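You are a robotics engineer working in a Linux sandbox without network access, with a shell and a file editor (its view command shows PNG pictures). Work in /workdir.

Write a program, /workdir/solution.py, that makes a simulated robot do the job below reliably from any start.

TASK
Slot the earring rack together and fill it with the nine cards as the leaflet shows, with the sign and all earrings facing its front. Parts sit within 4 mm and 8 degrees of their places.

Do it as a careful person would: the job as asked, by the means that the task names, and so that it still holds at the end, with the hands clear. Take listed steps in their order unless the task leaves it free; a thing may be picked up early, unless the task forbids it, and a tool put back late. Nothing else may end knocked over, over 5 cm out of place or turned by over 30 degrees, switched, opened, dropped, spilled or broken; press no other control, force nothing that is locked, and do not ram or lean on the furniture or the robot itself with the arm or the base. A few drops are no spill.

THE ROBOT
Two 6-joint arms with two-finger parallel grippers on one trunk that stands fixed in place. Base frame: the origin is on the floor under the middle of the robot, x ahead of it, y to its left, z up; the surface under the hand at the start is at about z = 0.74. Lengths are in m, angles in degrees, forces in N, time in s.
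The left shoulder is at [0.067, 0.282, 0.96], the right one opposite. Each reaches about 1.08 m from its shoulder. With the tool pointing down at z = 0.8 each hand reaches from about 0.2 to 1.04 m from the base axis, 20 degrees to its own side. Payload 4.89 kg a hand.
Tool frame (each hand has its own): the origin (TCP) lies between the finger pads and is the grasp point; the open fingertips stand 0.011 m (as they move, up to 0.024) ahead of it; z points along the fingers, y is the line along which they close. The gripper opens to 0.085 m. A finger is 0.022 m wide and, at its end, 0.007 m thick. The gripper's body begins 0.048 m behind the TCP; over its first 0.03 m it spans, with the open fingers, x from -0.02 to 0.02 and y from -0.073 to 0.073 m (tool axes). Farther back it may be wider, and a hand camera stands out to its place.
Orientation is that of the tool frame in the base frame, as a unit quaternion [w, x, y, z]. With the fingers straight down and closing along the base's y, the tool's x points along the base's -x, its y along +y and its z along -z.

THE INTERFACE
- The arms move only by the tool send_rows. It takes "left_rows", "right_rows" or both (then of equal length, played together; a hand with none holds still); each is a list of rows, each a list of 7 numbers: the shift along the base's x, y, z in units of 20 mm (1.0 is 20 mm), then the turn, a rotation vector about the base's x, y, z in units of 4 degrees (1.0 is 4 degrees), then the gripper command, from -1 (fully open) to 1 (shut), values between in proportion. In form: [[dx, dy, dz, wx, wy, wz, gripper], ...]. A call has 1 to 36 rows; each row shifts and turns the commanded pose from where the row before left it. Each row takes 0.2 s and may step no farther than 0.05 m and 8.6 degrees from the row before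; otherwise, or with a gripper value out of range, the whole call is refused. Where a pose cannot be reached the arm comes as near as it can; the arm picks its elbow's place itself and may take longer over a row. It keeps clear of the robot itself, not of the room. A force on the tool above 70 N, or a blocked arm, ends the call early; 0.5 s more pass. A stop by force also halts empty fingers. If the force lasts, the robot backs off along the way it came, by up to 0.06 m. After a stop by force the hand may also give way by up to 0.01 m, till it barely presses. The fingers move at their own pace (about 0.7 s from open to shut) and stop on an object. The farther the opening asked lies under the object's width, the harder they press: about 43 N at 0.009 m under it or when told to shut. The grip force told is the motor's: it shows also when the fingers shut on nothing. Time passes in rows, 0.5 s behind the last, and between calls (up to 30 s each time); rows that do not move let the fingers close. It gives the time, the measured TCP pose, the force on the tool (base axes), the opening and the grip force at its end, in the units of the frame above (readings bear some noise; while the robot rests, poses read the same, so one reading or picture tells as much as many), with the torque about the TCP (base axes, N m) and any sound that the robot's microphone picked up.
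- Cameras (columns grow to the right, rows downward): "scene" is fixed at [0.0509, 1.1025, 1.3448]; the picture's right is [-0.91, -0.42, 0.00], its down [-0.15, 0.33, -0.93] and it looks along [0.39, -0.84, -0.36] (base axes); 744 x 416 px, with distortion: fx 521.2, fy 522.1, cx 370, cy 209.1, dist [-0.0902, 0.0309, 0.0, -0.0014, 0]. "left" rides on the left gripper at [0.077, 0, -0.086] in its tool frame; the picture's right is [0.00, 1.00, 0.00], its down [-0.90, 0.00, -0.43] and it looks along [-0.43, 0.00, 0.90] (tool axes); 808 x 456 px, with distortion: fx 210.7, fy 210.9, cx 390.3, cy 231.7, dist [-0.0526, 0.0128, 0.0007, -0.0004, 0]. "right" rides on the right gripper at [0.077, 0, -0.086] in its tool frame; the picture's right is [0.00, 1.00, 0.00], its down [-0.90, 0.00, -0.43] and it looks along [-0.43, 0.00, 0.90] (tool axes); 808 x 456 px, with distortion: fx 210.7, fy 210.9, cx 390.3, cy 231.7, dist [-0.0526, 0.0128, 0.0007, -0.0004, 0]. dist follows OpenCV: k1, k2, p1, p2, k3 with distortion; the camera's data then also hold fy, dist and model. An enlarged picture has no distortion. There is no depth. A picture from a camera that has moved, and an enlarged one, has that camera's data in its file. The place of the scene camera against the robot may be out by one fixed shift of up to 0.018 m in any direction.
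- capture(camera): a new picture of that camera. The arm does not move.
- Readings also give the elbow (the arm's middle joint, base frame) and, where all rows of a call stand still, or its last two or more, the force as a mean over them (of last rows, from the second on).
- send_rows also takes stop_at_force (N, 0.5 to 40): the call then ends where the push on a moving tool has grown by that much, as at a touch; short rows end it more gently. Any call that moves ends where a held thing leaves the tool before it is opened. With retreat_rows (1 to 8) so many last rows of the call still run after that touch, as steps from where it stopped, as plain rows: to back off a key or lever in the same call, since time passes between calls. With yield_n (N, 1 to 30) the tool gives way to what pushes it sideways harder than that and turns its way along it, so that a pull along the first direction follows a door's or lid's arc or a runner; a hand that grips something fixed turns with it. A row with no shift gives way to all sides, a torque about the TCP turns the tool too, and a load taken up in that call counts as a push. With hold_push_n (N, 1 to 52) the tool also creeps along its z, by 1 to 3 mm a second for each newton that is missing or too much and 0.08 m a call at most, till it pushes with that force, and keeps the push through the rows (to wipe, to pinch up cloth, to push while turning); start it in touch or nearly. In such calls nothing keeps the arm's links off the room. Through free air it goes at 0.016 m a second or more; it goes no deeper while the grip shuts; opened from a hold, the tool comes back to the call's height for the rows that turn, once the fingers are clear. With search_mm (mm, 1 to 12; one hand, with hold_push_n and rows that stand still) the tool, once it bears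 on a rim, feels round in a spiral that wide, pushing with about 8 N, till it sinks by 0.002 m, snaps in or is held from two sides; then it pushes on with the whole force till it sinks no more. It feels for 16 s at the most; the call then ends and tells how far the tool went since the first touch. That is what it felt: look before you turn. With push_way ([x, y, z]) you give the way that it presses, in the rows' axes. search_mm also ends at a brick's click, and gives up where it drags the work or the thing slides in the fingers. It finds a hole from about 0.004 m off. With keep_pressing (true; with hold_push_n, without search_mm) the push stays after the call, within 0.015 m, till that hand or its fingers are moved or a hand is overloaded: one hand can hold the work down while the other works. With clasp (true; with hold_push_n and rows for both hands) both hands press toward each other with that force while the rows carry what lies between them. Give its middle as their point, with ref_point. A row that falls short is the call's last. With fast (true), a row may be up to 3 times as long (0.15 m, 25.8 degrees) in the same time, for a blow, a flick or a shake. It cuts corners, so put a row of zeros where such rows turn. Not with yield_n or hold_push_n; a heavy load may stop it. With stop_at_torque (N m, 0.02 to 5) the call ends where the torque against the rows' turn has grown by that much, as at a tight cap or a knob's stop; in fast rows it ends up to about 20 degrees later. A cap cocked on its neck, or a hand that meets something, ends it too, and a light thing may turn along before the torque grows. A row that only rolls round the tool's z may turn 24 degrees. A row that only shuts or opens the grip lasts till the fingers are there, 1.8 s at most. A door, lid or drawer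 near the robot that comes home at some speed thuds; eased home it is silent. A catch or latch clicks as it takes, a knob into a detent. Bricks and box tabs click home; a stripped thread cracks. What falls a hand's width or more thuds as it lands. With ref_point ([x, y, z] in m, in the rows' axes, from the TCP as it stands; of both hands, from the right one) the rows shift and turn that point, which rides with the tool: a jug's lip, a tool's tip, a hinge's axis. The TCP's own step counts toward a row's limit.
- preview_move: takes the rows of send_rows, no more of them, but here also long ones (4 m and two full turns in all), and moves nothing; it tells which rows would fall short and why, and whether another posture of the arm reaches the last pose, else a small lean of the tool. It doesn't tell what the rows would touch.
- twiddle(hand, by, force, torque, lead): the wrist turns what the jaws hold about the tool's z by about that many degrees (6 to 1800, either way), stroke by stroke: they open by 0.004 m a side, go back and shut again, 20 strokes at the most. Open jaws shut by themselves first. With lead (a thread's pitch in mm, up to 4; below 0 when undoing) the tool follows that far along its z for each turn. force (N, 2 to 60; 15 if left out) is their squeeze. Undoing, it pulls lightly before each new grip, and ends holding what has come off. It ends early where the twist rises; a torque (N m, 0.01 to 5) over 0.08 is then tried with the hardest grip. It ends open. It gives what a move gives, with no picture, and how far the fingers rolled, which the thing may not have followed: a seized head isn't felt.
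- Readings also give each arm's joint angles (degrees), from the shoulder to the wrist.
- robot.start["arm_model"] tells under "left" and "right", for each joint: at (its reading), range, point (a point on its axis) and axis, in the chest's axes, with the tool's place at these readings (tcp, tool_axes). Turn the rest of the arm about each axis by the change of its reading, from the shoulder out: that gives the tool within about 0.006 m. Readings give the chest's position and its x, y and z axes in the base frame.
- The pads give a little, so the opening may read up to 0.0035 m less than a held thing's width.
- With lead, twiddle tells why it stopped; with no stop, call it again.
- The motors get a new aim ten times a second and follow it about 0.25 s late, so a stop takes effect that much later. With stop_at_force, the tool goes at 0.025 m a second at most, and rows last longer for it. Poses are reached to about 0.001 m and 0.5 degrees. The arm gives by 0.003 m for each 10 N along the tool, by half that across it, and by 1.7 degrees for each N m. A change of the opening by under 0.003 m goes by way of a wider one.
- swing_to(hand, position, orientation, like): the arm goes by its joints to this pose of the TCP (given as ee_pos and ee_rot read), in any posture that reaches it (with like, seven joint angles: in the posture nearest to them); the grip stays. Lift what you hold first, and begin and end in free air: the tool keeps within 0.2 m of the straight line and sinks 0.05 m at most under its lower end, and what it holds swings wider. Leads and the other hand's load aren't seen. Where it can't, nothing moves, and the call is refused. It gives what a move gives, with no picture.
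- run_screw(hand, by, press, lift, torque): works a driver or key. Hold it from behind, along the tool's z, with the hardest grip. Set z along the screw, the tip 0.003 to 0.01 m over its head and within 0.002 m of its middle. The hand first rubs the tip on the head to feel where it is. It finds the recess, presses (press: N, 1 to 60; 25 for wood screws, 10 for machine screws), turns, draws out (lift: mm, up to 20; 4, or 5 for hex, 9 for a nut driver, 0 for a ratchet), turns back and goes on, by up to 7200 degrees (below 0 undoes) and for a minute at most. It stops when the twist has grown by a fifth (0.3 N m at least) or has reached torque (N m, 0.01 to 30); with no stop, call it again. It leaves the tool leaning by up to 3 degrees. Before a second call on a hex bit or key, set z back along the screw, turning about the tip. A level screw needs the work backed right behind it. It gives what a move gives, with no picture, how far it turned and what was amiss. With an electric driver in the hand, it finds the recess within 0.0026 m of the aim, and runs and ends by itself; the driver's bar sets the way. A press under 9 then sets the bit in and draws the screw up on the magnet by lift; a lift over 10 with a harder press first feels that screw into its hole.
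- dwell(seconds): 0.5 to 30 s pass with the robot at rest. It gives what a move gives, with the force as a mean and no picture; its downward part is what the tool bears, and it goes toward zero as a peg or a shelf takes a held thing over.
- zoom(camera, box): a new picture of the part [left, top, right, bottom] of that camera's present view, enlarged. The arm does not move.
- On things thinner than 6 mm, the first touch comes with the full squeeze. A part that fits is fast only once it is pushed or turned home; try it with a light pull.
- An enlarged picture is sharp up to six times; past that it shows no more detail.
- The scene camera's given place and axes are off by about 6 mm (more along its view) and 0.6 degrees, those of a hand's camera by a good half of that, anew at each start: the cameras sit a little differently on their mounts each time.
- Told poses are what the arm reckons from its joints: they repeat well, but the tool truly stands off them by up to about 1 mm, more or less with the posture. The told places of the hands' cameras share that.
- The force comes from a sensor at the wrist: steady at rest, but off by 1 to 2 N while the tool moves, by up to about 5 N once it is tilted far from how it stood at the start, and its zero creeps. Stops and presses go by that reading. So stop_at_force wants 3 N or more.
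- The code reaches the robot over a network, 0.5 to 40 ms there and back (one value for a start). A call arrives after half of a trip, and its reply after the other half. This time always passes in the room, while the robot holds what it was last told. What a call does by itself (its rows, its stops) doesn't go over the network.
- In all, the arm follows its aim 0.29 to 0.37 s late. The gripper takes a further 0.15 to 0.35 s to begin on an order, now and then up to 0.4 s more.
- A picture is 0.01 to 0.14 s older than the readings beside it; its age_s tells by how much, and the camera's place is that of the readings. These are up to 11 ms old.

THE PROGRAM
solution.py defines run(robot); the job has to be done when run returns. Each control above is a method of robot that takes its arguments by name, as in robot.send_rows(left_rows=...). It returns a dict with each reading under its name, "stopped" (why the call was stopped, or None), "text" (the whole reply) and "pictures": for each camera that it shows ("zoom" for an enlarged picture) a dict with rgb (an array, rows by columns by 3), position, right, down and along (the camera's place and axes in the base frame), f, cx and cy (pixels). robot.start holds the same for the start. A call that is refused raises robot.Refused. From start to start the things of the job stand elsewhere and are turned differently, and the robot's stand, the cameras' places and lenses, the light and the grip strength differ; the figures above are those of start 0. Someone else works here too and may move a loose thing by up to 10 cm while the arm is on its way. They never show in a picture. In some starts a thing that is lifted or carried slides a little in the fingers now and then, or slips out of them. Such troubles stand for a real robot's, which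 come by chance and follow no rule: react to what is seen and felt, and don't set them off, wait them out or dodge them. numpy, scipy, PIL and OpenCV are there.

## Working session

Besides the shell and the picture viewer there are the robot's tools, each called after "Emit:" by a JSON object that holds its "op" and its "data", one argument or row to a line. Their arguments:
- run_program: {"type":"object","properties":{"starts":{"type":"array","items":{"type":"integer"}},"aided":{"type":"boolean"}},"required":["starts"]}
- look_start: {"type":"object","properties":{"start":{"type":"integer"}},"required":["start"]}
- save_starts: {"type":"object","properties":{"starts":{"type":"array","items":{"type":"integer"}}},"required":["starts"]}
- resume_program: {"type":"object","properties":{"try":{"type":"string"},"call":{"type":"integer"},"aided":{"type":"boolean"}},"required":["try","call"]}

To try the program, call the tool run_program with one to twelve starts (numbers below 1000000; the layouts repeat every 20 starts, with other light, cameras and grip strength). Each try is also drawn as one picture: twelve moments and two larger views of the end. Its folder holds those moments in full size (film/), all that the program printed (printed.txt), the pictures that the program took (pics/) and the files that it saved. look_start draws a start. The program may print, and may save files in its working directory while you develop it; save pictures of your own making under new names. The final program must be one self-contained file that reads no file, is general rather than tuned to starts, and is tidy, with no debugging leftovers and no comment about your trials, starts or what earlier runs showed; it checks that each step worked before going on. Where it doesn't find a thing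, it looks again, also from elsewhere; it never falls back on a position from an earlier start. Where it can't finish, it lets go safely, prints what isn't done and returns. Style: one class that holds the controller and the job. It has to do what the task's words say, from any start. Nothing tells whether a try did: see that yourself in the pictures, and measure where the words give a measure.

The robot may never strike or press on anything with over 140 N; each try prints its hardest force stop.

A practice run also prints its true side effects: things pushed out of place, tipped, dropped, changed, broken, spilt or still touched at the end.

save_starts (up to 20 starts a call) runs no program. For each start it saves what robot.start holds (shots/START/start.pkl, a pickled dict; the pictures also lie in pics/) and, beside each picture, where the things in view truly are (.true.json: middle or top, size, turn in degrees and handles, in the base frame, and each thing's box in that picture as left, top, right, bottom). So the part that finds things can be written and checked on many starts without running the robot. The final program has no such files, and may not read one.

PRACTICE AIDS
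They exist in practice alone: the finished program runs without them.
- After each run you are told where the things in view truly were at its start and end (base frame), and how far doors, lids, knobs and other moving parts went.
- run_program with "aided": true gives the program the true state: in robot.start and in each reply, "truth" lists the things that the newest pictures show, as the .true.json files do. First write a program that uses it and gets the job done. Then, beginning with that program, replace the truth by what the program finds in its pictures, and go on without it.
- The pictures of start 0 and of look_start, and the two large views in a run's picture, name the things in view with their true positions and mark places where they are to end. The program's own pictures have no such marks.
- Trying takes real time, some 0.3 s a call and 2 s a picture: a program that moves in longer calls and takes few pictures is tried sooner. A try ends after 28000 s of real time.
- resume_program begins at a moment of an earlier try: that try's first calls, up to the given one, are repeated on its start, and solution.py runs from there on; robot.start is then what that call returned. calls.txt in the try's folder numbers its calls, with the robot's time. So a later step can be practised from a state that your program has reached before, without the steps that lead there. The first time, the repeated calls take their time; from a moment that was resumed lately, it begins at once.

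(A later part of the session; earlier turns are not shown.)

```bash
cd /workdir && cat src/p2_find.py src/p3_stock.py
```

```text
    # ------------------------------------------------------------------ finding things by their colours

    def colours_at(self, views, points, screens=()):
        """The colours, against the table's, that these points show in these pictures."""
        found = []
        for view in views:
            columns, rows = np.rint(self.project(view, points[self.in_sight(view, points, screens)])[0]).astype(int).T
            found.append(view.colours[rows, columns] - self.table_colour[view.hand])
        return np.concatenate(found)

    def note_table(self, views):
        """Takes the table's colour from the cooler half of what one hand's pictures show of it."""
        hand = views[0].hand
        self.table_colour[hand] = np.zeros(3, np.float32)
        found = self.colours_at(views, grid(range(400, 900, 10), range(-400, 300, 10), [TABLE]))
        self.table_colour[hand] = np.median(found[found[:, 0] < np.percentile(found[:, 0], 70)], axis=0)

    def wall(self, views, lines):
        """Of these lines on the table, from near to far, a point of the one along which it meets a wall."""
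        shades = [self.colours_at(views, line)[:, 2] for line in lines]
        profile = np.array([np.median(shade) if len(shade) > 5 else np.nan for shade in shades])
        crease = np.nan_to_num(np.minimum(profile[:-8], profile[8:]) - profile[4:-4])
        return lines[3 + crease.argmax() if crease.max() > 0.1 else 0][0]

    def tint_images(self, view, tints):
        """How well each pixel fits each colour, and last where the hand leaves the view free."""
        free = np.isinf(self.depth_image(view, self.loads(view))).astype(np.float32)
        colours = view.colours - self.table_colour[view.hand]
        images = []
        for tint in tints:
            low, high = np.array(TINTS[tint], np.float32).T
            inside = np.minimum(colours - low, high - colours) / np.float32([0.1, 0.04, 0.3])
            images.append(np.clip(inside.min(axis=2) + 0.5, 0, 1) * free)
        return [*images, free]

    def candidates(self, views, thing, centre, radius, yaws, count):
        """The likeliest poses of a thing with all that stands in it, within a square on the table, by their colours."""
        cell, group = 4.0, self.group(thing)
        rest = shift(z=thing.pose[2, 3]) @ inv(upright(thing.pose)) @ thing.pose
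        probes = [(tint, weight / sum(other.kind == member.kind for other in group),
                   carry(rest @ inv(thing.pose) @ member.pose, points))
                  for member in group for tint, weight, points in PROBES[member.kind] if member is thing or weight > 0]
        border = int(max(np.linalg.norm(points[:, :2], axis=1).max() for _, _, points in probes) / cell) + 2
        size = 2 * int(radius / cell) + 1
        corner = np.array(centre[:2]) - cell * (size // 2)
        tints = sorted({tint for tint, _, _ in probes})
        images = [self.tint_images(view, tints) for view in views]
        maps = {}
        for z in {round(z) for _, _, points in probes for z in points[:, 2]}:
            plane = np.array([[cell, 0, corner[0] - cell * border], [0, cell, corner[1] - cell * border], [0, 0, z], [0, 0, 1]])
            total = 0
            for view, layers in zip(views, images):
                warp = np.array([[view.f, 0, view.centre[0]], [0, view.f, view.centre[1]], [0, 0, 1]]) @ (inv(self.eye(view)) @ plane)[:3]
                cells = np.arange(size + 2 * border)
                ahead = warp[2, 0] * cells + warp[2, 1] * cells[:, None] + warp[2, 2] > 30
                total += ahead * np.float32([cv2.warpPerspective(layer, warp, ahead.shape, flags=cv2.INTER_LINEAR | cv2.WARP_INVERSE_MAP)
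                                             for layer in layers])
            maps[z] = dict(zip(tints, total[:-1] / (total[-1] + 0.1)))
        best, best_yaw = np.full((size, size), -9, np.float32), np.zeros((size, size))
        for yaw in yaws:
            score = np.zeros((size, size), np.float32)
            for tint, weight, points in probes:
                for x, y, z in carry(turn(z=yaw), points):
                    column, row = border + round(x / cell), border + round(y / cell)
                    score += weight / len(points) * maps[round(z)][tint][row:row + size, column:column + size]
            best_yaw[score > best] = yaw
            best = np.maximum(best, score)
        places = corner + cell * np.dstack(np.meshgrid(np.arange(size), np.arange(size)))
        extent = np.abs(carry(rest, corners(thing.model))[:, :2]).max(axis=0)
        found = []
        while len(found) < count and best.max() > 0.4:
            peak = np.unravel_index(best.argmax(), best.shape)
            pose = shift(*places[peak]) @ turn(z=best_yaw[peak])
            found.append(pose @ rest)
            offsets = np.abs((places - places[peak]) @ pose[:2, :2])
            alike = np.abs((best_yaw - best_yaw[peak] + 90) % 180 - 90) < 20
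            best[np.all(offsets < extent + 8, axis=2) | alike & np.all(offsets < 2 * extent, axis=2)] = -9
        return found

    def search(self, views, thing, centre, radius, yaws, count=1):
        """Up to count poses for a thing: found by its colours, and borne out by its edges."""
        fits = [self.fit(views, self.group_model(thing), pose, (6, 6, 0.3, 0.05, 0.05, 3), (9, 9, 0, 0, 0, 5), frame=upright(pose))
                for pose in self.candidates(views, thing, centre, radius, yaws, count + 1)]
        return [fit.pose for fit in sorted(fits, key=lambda fit: -fit.match)[:count] if fit.match > 0.46]

    # ------------------------------------------------------------------ finding a part that may lie in any way

    def clues(self, view, screens):
        """What a picture shows besides the screens: the distances to new edges, by direction, and to covered table."""
        edges = cv2.Canny(*(np.int16(np.clip(30 * slope / view.grain, -20000, 20000)) for slope in view.slopes), 120, 220, L2gradient=True) > 0
        known = np.zeros(edges.shape, np.uint8)
        points = along_edges(joined(screens), 20000)[0]
        columns, rows = np.rint(self.project(view, points[self.in_sight(view, points, screens)])[0]).astype(int).T
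        known[rows, columns] = 1
        scale = view.f / (self.eye(view)[2, 3] - TABLE)
        depth = self.depth_image(view, screens)
        edges &= (cv2.dilate(known, np.ones((2 * int(scale) + 3,) * 2)) == 0) & (depth > 120)
        edges &= np.isinf(depth) | (depth < self.depth_image(view, [screen for screen in screens if screen[0] is MODELS["leaflet"]]))
        slope_u, slope_v = view.slopes
        doubled = np.arctan2(np.sum(-2 * slope_u * slope_v, axis=2), np.sum(slope_v ** 2 - slope_u ** 2, axis=2))
        masks = [~edges | (np.cos(doubled - 2 * np.pi * k / DIRECTIONS) < np.cos(0.6)) for k in range(DIRECTIONS)]
        masks.append(np.isinf(depth) & (self.tint_images(view, ["bare"])[0] > 0.5))
        distances = [cv2.distanceTransform(mask.astype(np.uint8), cv2.DIST_L2, 3) / scale for mask in masks]
        return SimpleNamespace(view=view, depth=depth, distances=distances, scale=scale)

    def likeness(self, clue, model, poses, slack):
        """How well a model at each of these poses lies on a picture's new edges, within slack, and off bare table."""
        near = [np.maximum(1 - distance / slack, 0) for distance in clue.distances]
        layers = [layer - cv2.blur(layer, (int(8 * slack * clue.scale) | 1,) * 2) for layer in near[:-1]] + [2 * near[-1] - 2]
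        layers, depth = (np.pad(images, ((0, 0), (1, 1), (1, 1))) for images in (np.float32(layers), clue.depth[None]))
        points, ways = along_edges(model, int(10 + 70 / slack))
        points = np.r_[points, within_boxes(model, 8)]
        view, scores = clue.view, []
        for chunk in np.array_split(np.float32(inv(self.eye(view))[:3]) @ poses, len(poses) // 4000 + 1):
            x, y, z = chunk.transpose(1, 0, 2) @ np.float32(np.c_[points, np.ones(len(points))].T)
            dx, dy, dz = chunk[..., :3].transpose(1, 0, 2) @ np.float32(ways.T)
            x, y, count = x / np.maximum(z, 1), y / np.maximum(z, 1), len(ways)
            layer = np.full(x.shape, DIRECTIONS)
            layer[:, :count] = np.rint(np.arctan2(dy - y[:, :count] * dz, dx - x[:, :count] * dz) * (DIRECTIONS / np.pi)).astype(int) % DIRECTIONS
            columns, rows = (np.clip(np.float32(view.f) * a + np.float32(centre + 1.5), 0, size - 1).astype(int)
                             for a, centre, size in zip((x, y), view.centre, depth.shape[:0:-1]))
            evidence = layers[layer, rows, columns] * (z < depth[0, rows, columns] + slack)
            scores.append(evidence[:, :count].mean(axis=1) + evidence[:, count:].mean(axis=1))
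        return np.concatenate(scores)

    def hunt(self, views, part, centre, radius, guesses):
        """The likeliest poses of a part round a place, with their scores: many are drawn by lot, the good ones improved."""
        lot, count = self.lot, 400000
        clues = [self.clues(view, self.obstacles(part)) for view in views]
        pivot, half = shift(*middle(part.model)), extent(part.model)
        model = joined([(part.model, inv(pivot))])
        leans = np.c_[lot.uniform(-180, 180, count), np.maximum(lot.uniform(-50, 90, count), 0)]
        poses = np.tile(np.eye(4, dtype=np.float32), (count, 1, 1))
        poses[:, :3, :3] = Rotation.from_euler("ZX", leans, degrees=True).as_matrix() @ lot.choice(CUBE_TURNS, count)[:, :3, :3]
        poses[:, :2, 3] = centre[:2] + lot.uniform(-radius, radius, (count, 2))
        poses[:, 2, 3] = TABLE + np.abs(poses[:, 2, :3]) @ half + lot.choice([4, 4, 24, 110], count) * lot.uniform(0, 1, count)
        poses[:200] = lot.choice(guesses, 200) @ pivot
        levers = np.sqrt(np.sum(half ** 2) - half ** 2)
        for slack, kept, tries in ((10, count, 1), (8, 8000, 16), (6, 3000, 30), (4.5, 1000, 60), (3.5, 400, 80), (2.5, 200, 120), (2, 100, 150)):
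            steps = np.tile(np.eye(4, dtype=np.float32), (tries, 1, 1))
            spread = slack * np.linspace(0, 1, tries)[:, None] * lot.normal(size=(tries, 6))
            steps[:, :3, 3], steps[:, :3, :3] = 0.7 * spread[:, :3], Rotation.from_rotvec(spread[:, 3:] / levers).as_matrix()
            trials = (poses[:kept, None] @ steps).reshape(-1, 4, 4)
            trials[:, 2, 3] = np.maximum(trials[:, 2, 3], TABLE - 2 + np.abs(trials[:, 2, :3]) @ half)
            scores = sum(self.likeness(clue, model, trials, slack) for clue in clues).reshape(-1, tries) / len(views)
            order = np.argsort(-scores.max(axis=1))
            poses, scores = trials[order * tries + scores.argmax(axis=1)[order]], scores.max(axis=1)[order]
        apart = [k for k in range(len(poses)) if np.all(np.linalg.norm(poses[:k, :3, 3] - poses[k, :3, 3], axis=1) > 3)]
        return [(to_pose(to_six(poses[k])) @ inv(pivot), scores[k]) for k in apart[:6]]

    def facing(self, views, part, pose):
        """From 1 if the colours of a part's front show where this pose puts them to -1 if not; 0 if they are hidden."""
        found = self.colours_at(views, carry(pose, KINDS[part.kind].marks), [(part.model, pose), *self.obstacles(part)])
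        return np.sum(np.sign(np.abs(found[:, 1] - found[:, 0] / 7) - 0.13)) / max(len(found), 10)

    def best_turn(self, views, part, pose, former):
        """Of the ways to turn a part over within its outline, the one that its edges and colours bear out best."""
        pivot, half = shift(*middle(part.model)), extent(part.model)
        turns = [pose @ pivot @ way @ inv(pivot) for way in CUBE_TURNS if np.allclose(np.abs(way[:3, :3]) @ half, half, atol=1)]
        fits = [self.fit(views, part.model, turned, (1, 1, 1, 2, 2, 2), None, self.obstacles(part), pose @ pivot) for turned in turns]
        most = max(fit.samples for fit in fits) + 1
        merits = [(fit.match - 0.4) * fit.samples / most + 0.3 * self.facing(views, part, fit.pose)
                  + 0.002 * np.sum(fit.pose[:3, :3] * former[:3, :3]) for fit in fits]
        self.note("TURNS", np.array(merits), np.array([fit.match for fit in fits]))
        return fits[int(np.argmax(merits))].pose

    # ------------------------------------------------------------------ what is on the table

    def add(self, kind, pose, host=None):
        thing = SimpleNamespace(kind=kind, name=kind, model=MODELS[kind], pose=pose, host=host,
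                                grasp=None, held=None, origin=None, seat=None, astray=False, sure=True)
        self.things.append(thing)
        return thing

    def group(self, thing):
        """A thing with all that stands in it."""
        return [thing, *(other for other in self.things if other.host is thing)]

    def group_model(self, thing):
        return joined([(member.model, inv(thing.pose) @ member.pose) for member in self.group(thing)])

    def shift_group(self, thing, pose):
        motion = pose @ inv(thing.pose)
        for member in self.group(thing):
            member.pose = motion @ member.pose

    def loads(self, view):
        """What the hands hold in this picture, as pairs of a model and its pose."""
        return [(part.model, view.tools[hand] @ part.held) for hand, part in self.load.items() if part is not None]

    def refit(self, views, thing, spread, search=None):
        """Brings the pose of a thing, and of all that stands in it, up to date; tells whether it was seen."""
        screens = self.obstacles(*self.group(thing)) + self.loads(views[0])
        fit = self.fit(views, self.group_model(thing), thing.pose, spread, search, screens, shift(*thing.pose[:3, 3]))
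        if fit.match > 0.45:
            self.shift_group(thing, fit.pose)
        return fit.match > 0.45

    def survey(self, stations):
        """Pictures from well above the table, by each hand from its own side."""
        views = []
        for hand, side in SIDE.items():
            for x, y, yaw, tilt in stations:
                self.travel(hand, pointing(x, side * y, 1080, side * yaw, tilt))
                views.append(self.picture(hand))
            self.park(hand)
        return views

    @staticmethod
    def looking(target, yaw, tilt, distance):
        """The pose of a hand whose camera looks at a point from this side and this far."""
        pose = pointing(0, 0, 0, yaw, tilt)
        return shift(*(target - distance * (pose @ turn(y=-19))[:3, 2] - (pose @ CAMERA)[:3, 3])) @ pose

    def vantage(self, hand, target, yaw, tilt, distance):
        """Brings the hand's camera to look at a point from this side, or tells that it cannot."""
        for scale in (1.0, 1.15, 1.3, 1.5):
            goal = self.looking(target, yaw, tilt, scale * distance)
            if self.reaches(hand, goal) and self.room(hand, [goal], self.outline(hand), self.scenery()) > 20:
                return self.make_way(hand, goal)
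        return False

    def views_round(self, target, radius):
        """Pictures of a place from above and from all sides, by the nearer hand or else by the other."""
        views = []
        for hand in sorted(SIDE, key=lambda hand: -SIDE[hand] * target[1]):
            for yaw, tilt in ((0, 15), (-90, 15), (0, -19), (0, -50), (90, -50), (90, 15), (45, 15), (-45, 15)):
                if len(views) < 5 and self.vantage(hand, target, SIDE[hand] * yaw, tilt, 190 + radius):
                    views.append(self.picture(hand, target + radius * grid((-1, 1), (-1, 1), (-0.3, 0.3))))
        if not views:
            raise Setback("no hand can look at the place")
        for thing in self.things:
            if thing.host is None and not thing.astray and thing.kind != "leaflet":
                self.refit(views, thing, (3, 3, 0.7, 0.1, 0.1, 1.5), (5, 5, 0, 0, 0, 2))
        return views

    def take_stock(self):
        """Finds everything on the table, looking from more places as long as something is missing."""
        views = self.survey([(540, 250, 0, 0), (780, 250, 0, 5), (650, 100, 90, 0)])
        for hand in SIDE:
            self.note_table([view for view in views if view.hand == hand])
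        ahead = self.wall(views, [grid([x], range(0, 400, 10), [TABLE]) for x in range(930, 1300, 5)])[0]
        right = self.wall(views, [grid(range(350, 720, 10), [y], [TABLE]) for y in range(-545, -850, -5)])[1]
        self.corner = corner_shape(ahead, right)
        missing = {}
        for kind, (count, height, part, places) in STOCK.items():
            missing[kind] = [self.add(kind, shift(z=TABLE + height)) for _ in range(count)]
            for place in places:
                self.add(part, shift(z=TABLE + height) @ shift(*place), missing[kind][0])
        for stations in ([], [(430, 120, 0, 0), (660, 60, 0, 10)], [(620, 330, -60, 0), (760, 150, 50, 5)]):
            views += self.survey(stations) if missing else []
            for kind, things in list(missing.items()):
                yaws = range(0, 360 if kind in ("panel holder", "leaflet") else 180, 3)
                poses = self.search(views, things[0], (700, -30), 520, yaws, len(things))
                if len(poses) == len(things):
                    for thing, pose in zip(missing.pop(kind), poses):
                        self.shift_group(thing, pose)
        if missing:
            raise Setback("not found: " + ", ".join(missing))
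        self.base = self.things[0]
        self.base.pose = self.front_first(views, self.base.pose)
        for hand in SIDE:
            self.calibrate(hand)
        for thing in self.things:
            if thing.host is None and thing.kind not in ("base", "leaflet"):
                self.refit(views, thing, (6, 6, 0.3, 0.05, 0.05, 3), (6, 6, 0, 0, 0, 3))
        self.read_sign()
        self.read_cards()

    def find_again(self, hand, thing):
        """Looks from above, and from more and more sides, for a thing that has been moved."""
        views, centre, yaw = [], thing.pose[:3, 3], heading(thing.pose)
        others = [other for other in self.things if other is not thing and other.kind == thing.kind and other.host is None]
        for swing in (0, 60, -60, 120, -120):
            if not self.vantage(hand, centre, swing - SIDE[hand] * 15, 0 if swing else 10, 400):
                continue
            views.append(self.picture(hand, centre + rectangle(230, 230, 0)))
            poses = self.search(views, thing, centre, 140, yaw + np.arange(-60, 61, 3), 1 + len(others))
            poses = [pose for pose in poses if all(np.linalg.norm((pose - other.pose)[:3, 3]) > 20 for other in others)]
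            if poses:
                return self.shift_group(thing, min(poses, key=lambda pose: np.linalg.norm(pose[:3, 3] - centre)))
        raise Setback("the %s was not found again" % thing.name)

    def locate(self, part):
        """Finds a part that has gone astray, in wider and wider circles round the place where it was lost."""
        pivot = shift(*middle(part.model))
        holder, home = part.origin
        centre, size = np.r_[(part.pose @ pivot)[:2, 3], TABLE + 35], np.linalg.norm(extent(part.model))
        for radius in (75, 150, 260):
            views = self.views_round(centre, radius + 0.7 * size)
            found = [(score, self.fit(views, part.model, pose, (3, 3, 3, 4, 4, 4), None, self.obstacles(part), pose @ pivot))
                     for pose, score in self.hunt(views, part, centre, radius, [part.pose, holder.pose @ home])]
            score, fit = max(found, key=lambda pair: pair[0] + pair[1].match)
            self.note("HUNT", part.name, [(round(float(a), 2), round(float(b.match), 2), (b.pose @ pivot)[:3, 3].round()) for a, b in found[:4]])
            if score > 0.12 and fit.match > 0.55 and score + fit.match > 0.9:
                break
        else:
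            raise Setback("the %s was not found again" % part.name)
        part.pose, part.astray = self.best_turn(views, part, fit.pose, part.pose), False
        self.settle(views, part)
        part.sure = part.pose[2, 2] > 0.97 and (part.kind != "card" or self.facing(views, part, part.pose) > 0.3)
        part.host = holder if holder is not part and np.linalg.norm((part.pose - holder.pose @ home)[:3, 3]) < 12 and part.sure else None
        self.note("LOCATE", part.name, (part.pose @ pivot)[:3, 3], "y", part.pose[:3, 1], "z", part.pose[:3, 2], part.sure, part.host is not None)

    def settle(self, views, part):
        """Makes the pose of a part that lies flat on the table exactly level."""
        pivot = shift(*middle(part.model))
        up = max(part.pose[:3, :3].T * np.sign(part.pose[2, :3])[:, None], key=lambda axis: axis[2])
        level = shift(*(part.pose @ pivot)[:3, 3]) @ turn(*np.degrees(np.cross(up, [0, 0, 1])))
        level = level @ shift(*-(part.pose @ pivot)[:3, 3]) @ part.pose
        height = carry(level, corners(part.model))[:, 2].min() - TABLE
        if up[2] > np.cos(np.radians(min(6, 150 / extent(part.model).max()))) and height < 3:
            part.pose = shift(z=-height) @ level
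            self.refit(views, part, (3, 3, 0.01, 0.01, 0.01, 3))

    def front_first(self, views, pose):
        """The base's pose, turned so that its brass plate lies at the front."""
        strip = grid(range(-24, 25, 4), [-72], [12])
        plain = np.median(self.colours_at(views, carry(pose, strip + [0, 40, 0])), axis=0)
        poses = [pose, pose @ turn(z=180)]
        contrasts = [np.linalg.norm((self.colours_at(views, carry(p, np.r_[strip - [0, 2, 0], strip + [0, 2, 0]])) - plain)
                                    * [1, 3, 1], axis=1).mean() for p in poses]
        return poses[int(np.argmax(contrasts))]

    def calibrate(self, hand):
        """Finds how the hand's camera sits on its mount, from pictures of the base taken from several sides."""
        for _ in range(3):
            views = []
            for yaw, tilt in ((0, 0), (0, -25), (90, -25), (90, 5), (-90, 5), (-90, -25), (0, 25), (45, 10), (-45, 10)):
                if len(views) < 6 and self.vantage(hand, self.base.pose[:3, 3], SIDE[hand] * yaw, tilt, 320):
                    views.append(self.picture(hand, carry(self.base.pose, corners(BASE)), 12))
            agreeing = [self.solve_mount(hand, views, search) for search in ((11, 11, 14, 0, 0, 0), (4, 4, 4, 0, 0, 0), None)]
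            if agreeing[-1] >= max(len(views) - 1, 4):
                return
            self.find_again(hand, self.base)
        raise Setback("the camera of the %s hand could not be calibrated" % hand)

    def solve_mount(self, hand, views, search):
        """Sets the camera's mount and the base's pose so that these pictures agree; tells how many of them do."""
        sightings = []
        for view in views:
            fit = self.fit([view], BASE, self.base.pose, (8, 8, 8, 1, 1, 3), search, self.obstacles(self.base))
            scatter = 4 * np.linalg.inv(fit.information + 1e-3 * np.eye(6)) + np.diag([0.4] * 3 + [0.04] * 3) ** 2
            if fit.match > 0.5:
                sightings.append((view.told, inv(self.eye(view)) @ fit.pose, np.linalg.cholesky(np.linalg.inv(scatter)).T))

        def base_at(x):
            return shift(x[6], x[7], TABLE + 6 + x[8]) @ turn(z=x[9])

        def residuals(x):
            misses = [weight @ to_six(inv(told @ to_pose(x[:6]) @ seen) @ base_at(x)) for told, seen, weight in sightings]
            return np.concatenate([x[:3] / 5, x[3:6] / 0.35, x[8:9], *misses])

        if len(sightings) < 3:
            return 0
        start = np.r_[to_six(self.mount[hand]), self.base.pose[:2, 3], 0, heading(self.base.pose)]
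        solution = least_squares(residuals, start, loss="soft_l1", f_scale=1.5)
        self.mount[hand], self.base.pose = to_pose(solution.x[:6]), base_at(solution.x)
        return int(np.sum(np.abs(solution.fun[7:]).reshape(-1, 6).max(axis=1) < 4))

    def face_view(self, thing, tilt, distance):
        """A picture of a holder with its parts from the side nearer to the robot, which becomes its front."""
        if thing.pose[:2, 1] @ thing.pose[:2, 3] < 0:
            for member in self.group(thing):
                member.pose = member.pose @ turn(z=180)
        for swing in (0, 20, -20):
            for hand in sorted(SIDE, key=lambda hand: -SIDE[hand] * thing.pose[1, 3]):
                if self.vantage(hand, thing.pose[:3, 3] + [0, 0, 30], heading(thing.pose) + 90 + swing, tilt, distance):
                    view = self.picture(hand, carry(thing.pose, corners(self.group_model(thing))))
                    if self.refit([view], thing, (4, 4, 0.3, 0.05, 0.05, 2), (6, 6, 0, 0, 0, 3)):
                        return view
                    self.find_again(hand, thing)
                    break
        raise Setback("the %s could not be seen" % thing.name)

    def read_sign(self):
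        """Tells the sign's green front from its plain back."""
        sign = next(thing for thing in self.things if thing.kind == "sign")
        view = self.face_view(sign.host, 25, 260)
        face = self.colours_at([view], carry(sign.pose, grid(range(-88, 89, 8), [-2], (20, 30, 40))))
        if np.median(face[:, 0] - 2 * face[:, 1]) > 0.1:
            sign.pose = sign.pose @ turn(z=180)

    def read_cards(self):
        """Tells the cards' colours, and on which side their earrings hang."""
        cards = [thing for thing in self.things if thing.kind == "card"]
        view = self.face_view(cards[0].host, 14, 240)
        plain = []
        for card in cards:
            plain.append(np.median(self.colours_at([view], carry(card.pose, grid(range(-18, 19, 3), [-1], (52, 55, 58)))), axis=0))
            drops = self.colours_at([view], carry(card.pose, grid((-11, -10, -9, 9, 10, 11), [-4], range(24, 32))))
            if np.percentile(np.linalg.norm((drops - plain[-1]) * [1, 2, 0], axis=1), 70) < 0.4:
                card.pose = card.pose @ turn(z=180)
            card.pose = card.pose @ SAG
        self.refit([view], cards[0].host, (3, 3, 0.3, 0.05, 0.05, 1), (3, 3, 0, 0, 0, 0))
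        order = sorted(range(9), key=lambda k: plain[k][2] + plain[k][0])
        order[3:] = sorted(order[3:], key=lambda k: plain[k][0])
        for rank, k in enumerate(order):
            cards[k].name = ("black", "white", "brown")[rank // 3] + " card"
```

```bash
cd /workdir && sed -n 1,260p src/p4_job.py
```

```text
    # ------------------------------------------------------------------ taking a part

    @staticmethod
    def backed(pose, length):
        """A tool pose drawn back and up in the plane between its fingers."""
        return shift(*(length * unit([0, 0, 1] - pose[2, 1] * pose[:3, 1]))) @ pose

    def fits_hand(self, hand, pose, opening, rise, scenery):
        """Whether the hand has room at this pose, and on the way up from it."""
        poses = [self.backed(pose, length) for length in np.linspace(0, rise, 5)]
        return all(self.reaches(hand, pose) for pose in poses) and self.room(hand, poses, hand_shape(opening), scenery) > 2.5

    def strain(self, hand, pose):
        """How unhandy a pose is: far on the other arm's side, at a stretch, or with the wrist wound up."""
        span = self.posture(hand, pose[:3, 3], pose[:3, 2]).span
        return max(-SIDE[hand] * pose[1, 3], 0) / 40 + max(span - 770, 0) / 12 + max(abs(self.roll(hand, pose)) - 140, 0) / 10

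    def distrust(self, hand, grasp):
        """A cost for what has already gone wrong with this hand and this grasp."""
        return sum(3 + 12 * (tried is grasp) for side, tried in self.failed if side == hand)

    def can_take(self, hand, part, grasp):
        """Whether a hand can get to a part, and round it with its fingertips just clear of what the part rests on."""
        pose, lift = stance(part.pose) @ grasp.pose, KINDS[part.kind].lift
        return (self.fits_hand(hand, shift(z=2.5) @ pose, grasp.opening, lift, self.scenery(part))
                and self.route(hand, self.parking(hand), self.backed(pose, lift), hand_shape(grasp.opening), self.scenery()))

    def fits_seat(self, hand, part, grip, width, seat):
        """Whether a hand that holds a part at this pose has room to put it into this seat from above."""
        return grip[2, 2] < -0.5 and abs(grip[2, 1]) < 0.1 and self.fits_hand(
            hand, self.base.pose @ seat @ grip, width + RELEASE, KINDS[part.kind].depth + HOVER, self.scenery(part))

    def can_deliver(self, hand, part, grip, width, seat, start):
        """Whether a hand that holds a part at this pose can bring it from start to its seat, and get away."""
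        scenery = self.scenery(part)
        hover = shift(z=KINDS[part.kind].depth + HOVER) @ self.base.pose @ seat @ grip
        laden = joined([(hand_shape(width), shift()), (part.model, inv(grip))])
        filled = joined([(scenery, shift()), (part.model, self.base.pose @ seat)])
        return (self.fits_seat(hand, part, grip, width, seat) and self.route(hand, start, hover, laden, scenery)
                and self.route(hand, hover, self.parking(hand), hand_shape(width + RELEASE), filled))

    def plan(self, parts, seats):
        """The handiest way for one hand to bring one of these parts to one of these seats: hand, part and grasp."""
        kind = KINDS[parts[0].kind]
        options = []
        for hand, part, grasp, seat in itertools.product(SIDE, parts, kind.grasps, seats):
            strains = (self.strain(hand, shift(z=kind.lift) @ pose @ grasp.pose) for pose in (stance(part.pose), self.base.pose @ seat))
            options.append((grasp.cost + sum(strains) + self.distrust(hand, grasp), hand, part, grasp, seat))
        for _, hand, part, grasp, seat in sorted(options, key=lambda option: option[0]):
            lifted = shift(z=kind.lift) @ stance(part.pose) @ grasp.pose
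            if (lifted[2, 2] < -0.5 and gap(joined([(hand_shape(50), grasp.pose)]), part.model) > 3
                    and self.fits_seat(hand, part, grasp.pose, grasp.width, seat) and self.can_take(hand, part, grasp)
                    and self.can_deliver(hand, part, grasp.pose, grasp.width, seat, lifted)):
                return hand, part, grasp
        return None

    def plan_pinch(self, part):
        """The handiest way to get hold of a part in any way at all: hand, part and grasp."""
        options = []
        for hand, grasp in itertools.product(SIDE, KINDS[part.kind].pinches):
            pose = part.pose @ grasp.pose
            if pose[2, 2] < -0.55:
                options.append((grasp.cost + 10 * pose[2, 2] + self.strain(hand, pose) + self.distrust(hand, grasp), hand, grasp))
        return next(((hand, part, grasp) for _, hand, grasp in sorted(options, key=lambda option: option[0])
                     if self.can_take(hand, part, grasp)), None)

    def grip(self, hand, part, grasp):
        """Shuts the fingers on a part, and takes it for the hand's load if they hold it."""
        self.set_jaws(hand, grasp.shut)
        if not self.holds(hand, grasp) or self.opening(hand) > grasp.width + 7:
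            self.set_jaws(hand, grasp.opening)
            return False
        slip = to_six(inv(self.tool(hand)) @ stance(part.pose) @ grasp.pose) * [1, 0, 1, 0, 1, 0]
        part.grasp, part.held, part.host = grasp, to_pose(slip) @ inv(grasp.pose), None
        self.load[hand], self.load[OTHER[hand]] = part, None
        return True

    def pick(self, hand, part, grasp):
        lift, holder = KINDS[part.kind].lift, part.host or part
        self.jaws[hand] = grasp.opening
        self.travel(hand, self.backed(stance(part.pose) @ grasp.pose, lift))
        view = self.picture(hand, carry(holder.pose, corners(self.group_model(holder))))
        if not self.refit([view], holder, (3, 3, 0.7, 0.1, 0.1, 1.5), (5, 5, 0, 0, 0, 2)) and holder.origin is None:
            self.find_again(hand, holder)
            raise Setback("the %s was not where it had been" % part.name)
        part.origin = part.origin or (holder, inv(holder.pose) @ part.pose)
        aim = self.corrected(hand, stance(part.pose) @ grasp.pose)
        arrived = self.move(hand, self.backed(aim, lift - 6), aim, speed=7, rest=1, stop_at_force=7)
        arrived = arrived or np.linalg.norm((self.tool(hand) - aim)[:3, 3]) < 2.5
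        if arrived and self.grip(hand, part, grasp):
            ways = [shift(z=lift) @ self.aim[hand], self.backed(self.aim[hand], lift)]
            rooms = [self.room(hand, self.between(hand, self.aim[hand], way, 8)[2:], self.outline(hand), self.scenery()) for way in ways]
            if self.move(hand, ways[int(np.argmax(rooms))], speed=12, rest=0, stop_at_force=14):
                return
            self.let_go(hand, self.tool(hand) @ part.held)
        else:
            self.go(hand, self.backed(aim, lift), speed=15)
        self.failed.append((hand, grasp))
        part.host, part.astray = None, True
        raise Setback("the %s could not be taken" % part.name)

    def let_go(self, hand, pose):
        """Opens the fingers round the held part, which now rests at this pose, and draws them up."""
        part, self.load[hand] = self.load[hand], None
        part.pose = pose
        self.set_jaws(hand, part.grasp.width + RELEASE)
        self.go(hand, self.backed(self.aim[hand], KINDS[part.kind].depth + HOVER), speed=15)

    # ------------------------------------------------------------------ parts that lie where no hand gets hold of them

    @staticmethod
    def tipped(card, side, angle):
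        """The pose of a card that lay face down, tipped over its earring towards one side, then over its edge."""
        over_earring, over_edge = shift(16 * side, -5.1), shift(22.5 * side, -0.7)
        return (card @ over_earring @ turn(z=-side * min(angle, SEESAW)) @ inv(over_earring)
                @ over_edge @ turn(z=-side * max(angle - SEESAW, 0)) @ inv(over_edge))

    def plan_tipping(self, card, pose):
        """For a card face down at this pose: the hand that presses one edge down, its poses, and the other's grasp."""
        scenery = self.scenery(card)
        for hand, flip in itertools.product(SIDE, (0, 180)):
            side, other = np.copysign(1, pose[1, 0]) * SIDE[hand], OTHER[hand]
            finger = pose @ turn(z=-side * (RAISED + 2)) @ shift(x=-7.5 * side) @ turn(x=90) @ turn(z=90 + flip) @ shift(z=-24)
            spots = [carry(self.tipped(pose, side, angle), [19.3 * side, 0.7, 32]) for angle in np.linspace(0, SEESAW, 4)]
            presses = [shift(*(spot - pose[:3, 3])) @ finger for spot in spots]
            if self.room(hand, [presses[0], shift(z=30) @ presses[0], self.withdrawn(presses[-1])], hand_shape(0), scenery) < 2.5:
                continue
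            for grasp in KINDS["card"].edge_pinches:
                goal = self.tipped(pose, side, RAISED) @ grasp.pose
                way = [goal, goal @ shift(z=-40), goal @ shift(z=-STAND_OFF), self.withdrawn(goal)]
                if (grasp.pose[0, 2] * side > 0 and self.room(other, way, hand_shape(grasp.opening), scenery) > 2.5
                        and self.room(other, way, hand_shape(grasp.opening), self.swept(hand, presses[-1:], hand_shape(0))) > 4):
                    return SimpleNamespace(hand=hand, side=side, presses=presses, grasp=grasp)
        return None

    @staticmethod
    def withdrawn(pose):
        return shift(z=30) @ pose @ shift(z=-45)

    def tip_up(self, card, tipping):
        """Presses a face-down card's edge to the table with one hand and takes the rising edge with the other."""
        hand, other, side, grasp, lying = tipping.hand, OTHER[tipping.hand], tipping.side, tipping.grasp, card.pose
        self.jaws[hand], self.jaws[other] = 0, grasp.opening
        self.travel(other, self.tipped(lying, side, RAISED) @ grasp.pose @ shift(z=-STAND_OFF))
        if not self.pass_by(hand, shift(z=30) @ tipping.presses[0]):
            raise Setback("the %s hand has no free way" % hand)
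        points = carry(lying, middle(CARD) + grid(*[(-40, 40)] * 3))
        self.refit([self.picture(hand, points)], card, (2, 2, 0.01, 0.01, 0.01, 1), (4, 4, 0, 0, 0, 2))
        presses = [self.corrected(hand, card.pose @ inv(lying) @ press) for press in tipping.presses]
        card.pose, card.astray, edge = self.tipped(card.pose, side, SEESAW), True, shift(22.5 * side, -0.7, 32)
        self.go(hand, shift(z=4) @ presses[0], speed=8)
        self.move(hand, *presses, shift(z=-1.2) @ presses[-1], speed=1.5, stop_at_force=5)
        fit = self.fit_warily([self.picture(other, points), self.picture(hand, points)], CARD, card.pose, (2, 2, 2, 2, 2, 5),
                              ((5, 5, 0, 0, 0, 12),), self.obstacles(card), card.pose @ edge)
        self.note("TIPPED", fit.match, fit.moved)
        if fit.match > 0.5 and abs(fit.moved[5]) < 6:
            card.pose = fit.pose @ edge @ turn(z=-side * (RAISED - SEESAW) - fit.moved[5]) @ inv(edge)
            goal = self.corrected(other, card.pose @ grasp.pose)
            self.go(other, goal @ shift(z=-35), speed=15)
            card.astray = not (self.move(other, goal, speed=6, stop_at_force=5) and self.grip(other, card, grasp))
        for arm in (hand, other):
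            self.go(arm, self.withdrawn(self.aim[arm]), speed=15)
        if card.astray:
            raise Setback("the %s could not be taken by its raised edge" % card.name)

    def openness(self, part, places):
        """How far these places on the table lie from all other things, as far as both hands work well there."""
        outlines = along_edges(joined(self.obstacles(part)), 1500)[0][:, :2]
        distances = np.linalg.norm(places[:, None, :2] - outlines, axis=2).min(axis=1)
        return np.minimum(distances, 150) - np.maximum(np.abs(places[:, :2] - [540, 0]) - [140, 300], 0).sum(axis=1)

    def drags(self, part):
        """Ways for a fingertip on the back of a flat part that take it towards free table, the best first."""
        centre, others = carry(part.pose, middle(part.model)), joined(self.obstacles(part))
        steps = np.array([carry(turn(z=bearing), [length, 0, 0]) for bearing in range(0, 360, 15) for length in (15, 40, 70, 100, 140)])
        merits = self.openness(part, centre + steps) - 0.15 * np.linalg.norm(steps, axis=1) + self.lot.uniform(0, 8, len(steps))
        crosswise = 90 - heading(part.pose) % 180
        for step, angle in itertools.product(steps[np.argsort(-merits)], (crosswise, 0) if part.kind == "card" else [0]):
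            path = [shift(*(centre + share * step)) @ turn(z=share ** 2 * angle) for share in np.linspace(0, 1, 12)]
            if gap(joined([(part.model, shift(z=3) @ pose @ shift(*-centre) @ part.pose) for pose in path[1:]]), others) > 0:
                yield [shift(z=extent(part.model).min() + 4 * (part.kind == "card")) @ pose for pose in path]

    def sweeps(self, card):
        """Ways for a fingertip that catch a leaning card at a lower corner and take its foot away from what it leans on."""
        feet = sorted(carry(card.pose, grid((-22.5, 22.5), [0], (0, 64))), key=lambda point: point[2])[:2]
        foot, far = self.lot.permutation(feet)
        for inset, swing, (first, second) in itertools.product((4, 0, -4), (40, 20), ((foot, far), (far, foot))):
            along = unit((second - first) * [1, 1, 0])
            outward = np.cross(along, [0, 0, 1])
            outward *= np.sign(outward @ (first - carry(card.pose, middle(CARD))))
            steps = [-19 * along, -6 * along, *(length * unit(along + np.tan(np.radians(swing)) * outward) - 6 * along for length in range(10, 71, 10))]
            yield [shift(*(first + step - inset * outward + [0, 0, 2])) @ turn(z=np.degrees(np.arctan2(along[1], along[0]))) for step in steps]

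    def nudge(self, part):
        """Shifts a part towards free table with the shut fingertips: a flat one by its back, a steep card by its foot."""
        scenery, steep = self.scenery(part), part.kind == "card" and abs(part.pose[2, 1]) < np.cos(np.radians(24))
        hands = sorted(SIDE, key=lambda hand: -SIDE[hand] * part.pose[1, 3])
        for stroke, tilt, hand, yaw in itertools.product(itertools.islice(self.sweeps(part) if steep else self.drags(part), 30),
                                                         (0, 20, -20, -45), hands, (90, -90, 0, 180, 45, -45, 135, -135)):
            path = [pose @ pointing(0, 0, 0, yaw, tilt) @ shift(-11 * np.sign(tilt), 0, -24) for pose in stroke]
            above, after = path[0] @ shift(z=-45), path[-1] @ shift(z=-45)
            if (self.room(hand, [shift(z=1.5) @ pose for pose in (above, *path, after)], hand_shape(0), scenery) > 2.5
                    and np.ptp([self.roll(hand, pose) for pose in path]) < 150
                    and self.route(hand, self.parking(hand), above, hand_shape(0), self.scenery())):
                break
        else:
            raise Setback("no hand gets at the %s" % part.name)
        self.note("NUDGE", hand, stroke[0][:3, 3], stroke[-1][:3, 3], heading(stroke[-1]), steep, yaw, tilt)
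        self.jaws[hand] = 0
        self.travel(hand, above)
        part.astray = True
        if steep:
            self.move(hand, *path, speed=8, rest=0, stop_at_force=4)
        else:
            self.move(hand, shift(z=3) @ path[0], shift(z=-8) @ path[0], speed=4, rest=0, stop_at_force=3)
            self.play(hand, [self.aim[hand]] * 4, hold_push_n=6, push_way=[0, 0, -1])
            sunk = shift(z=self.aim[hand][2, 3] - path[0][2, 3])
            self.play(hand, [sunk @ pose for a, b in zip(path, path[1:]) for pose in self.between(hand, a, b, 14)],
                      hold_push_n=6, push_way=[0, 0, -1])
            self.aim[hand], self.lag[hand] = self.tool(hand), np.zeros(6)
            part.pose = stroke[-1] @ inv(stroke[0]) @ part.pose
        self.go(hand, self.aim[hand] @ shift(z=-45), speed=15)

    # ------------------------------------------------------------------ from one hand to the other

    def meet(self, hand, stations, opening, stand_off):
        """Brings the idle hand before one of these poses in the frame of the other's load; tells which, if any."""
        part, other, count = self.load[hand], OTHER[hand], 30000
        tools = np.tile(np.eye(4), (count, 1, 1))
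        tools[:, :3, :3] = Rotation.from_quat(self.lot.normal(size=(count, 4))).as_matrix()
        tools[:, :3, 3] = self.lot.uniform((400, -250, 860), (720, 250, 1100), (count, 3))
        chosen = self.lot.integers(len(stations), size=count)
        seconds = tools @ part.held @ np.array([pose for _, pose in stations])[chosen]
        costs = (np.array([cost for cost, _ in stations])[chosen] / 2 + tools[:, 2, 3] / 100
                 + 3 * (np.linalg.norm(tools[:, :2, 3] - self.base.pose[:2, 3], axis=1) < 170))
        for side, poses in ((hand, tools), (other, seconds)):
            costs += 8 * (1 + poses[:, 2, 2]) ** 2 + 3 * SIDE[side] * poses[:, 1, 2] - poses[:, 0, 2]
        scenery, self.jaws[other] = self.scenery(), opening

        def roomy(k):
            ways = {side: [poses[k], poses[k] @ shift(z=-stand_off)] for side, poses in ((hand, tools), (other, seconds))}
            return (all(self.reaches(side, pose) for side in SIDE for pose in ways[side])
                    and all(self.room(side, ways[side], self.outline(side), scenery) > 25 for side in SIDE)
                    and all(self.room(side, ways[side], shape([], []), self.swept(rest, ways[rest], self.outline(rest))) > 25
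                            for side, rest in OTHER.items()))

        order = sorted(np.argsort(costs)[:1500], key=lambda k: costs[k] + self.strain(hand, tools[k]) + self.strain(other, seconds[k]))
        for k in itertools.islice(filter(roomy, order), 4):
            if self.make_way(hand, tools[k]) and self.pass_by(other, seconds[k] @ shift(z=-stand_off)):
                return chosen[k]
        return None

    def examine(self, hand):
        """Shows the held part to the other hand's camera, to see how it sits in the fingers and which way round."""
        part, other = self.load[hand], OTHER[hand]
        pivot, size = shift(*middle(part.model)), np.linalg.norm(extent(part.model))
        centre = (part.held @ pivot)[:3, 3]
        sides = [side for side in (1, -1) if side * part.held[1, 1] < 0.5]
        stations = [(abs(slant) / 15, inv(part.held) @ shift(*centre) @ turn(x=-90 * side + slant) @ self.looking(np.zeros(3), yaw, -19, 210 + size))
                    for side in sides for slant in (-25, 0, 25) for yaw in range(0, 360, 30)]
```

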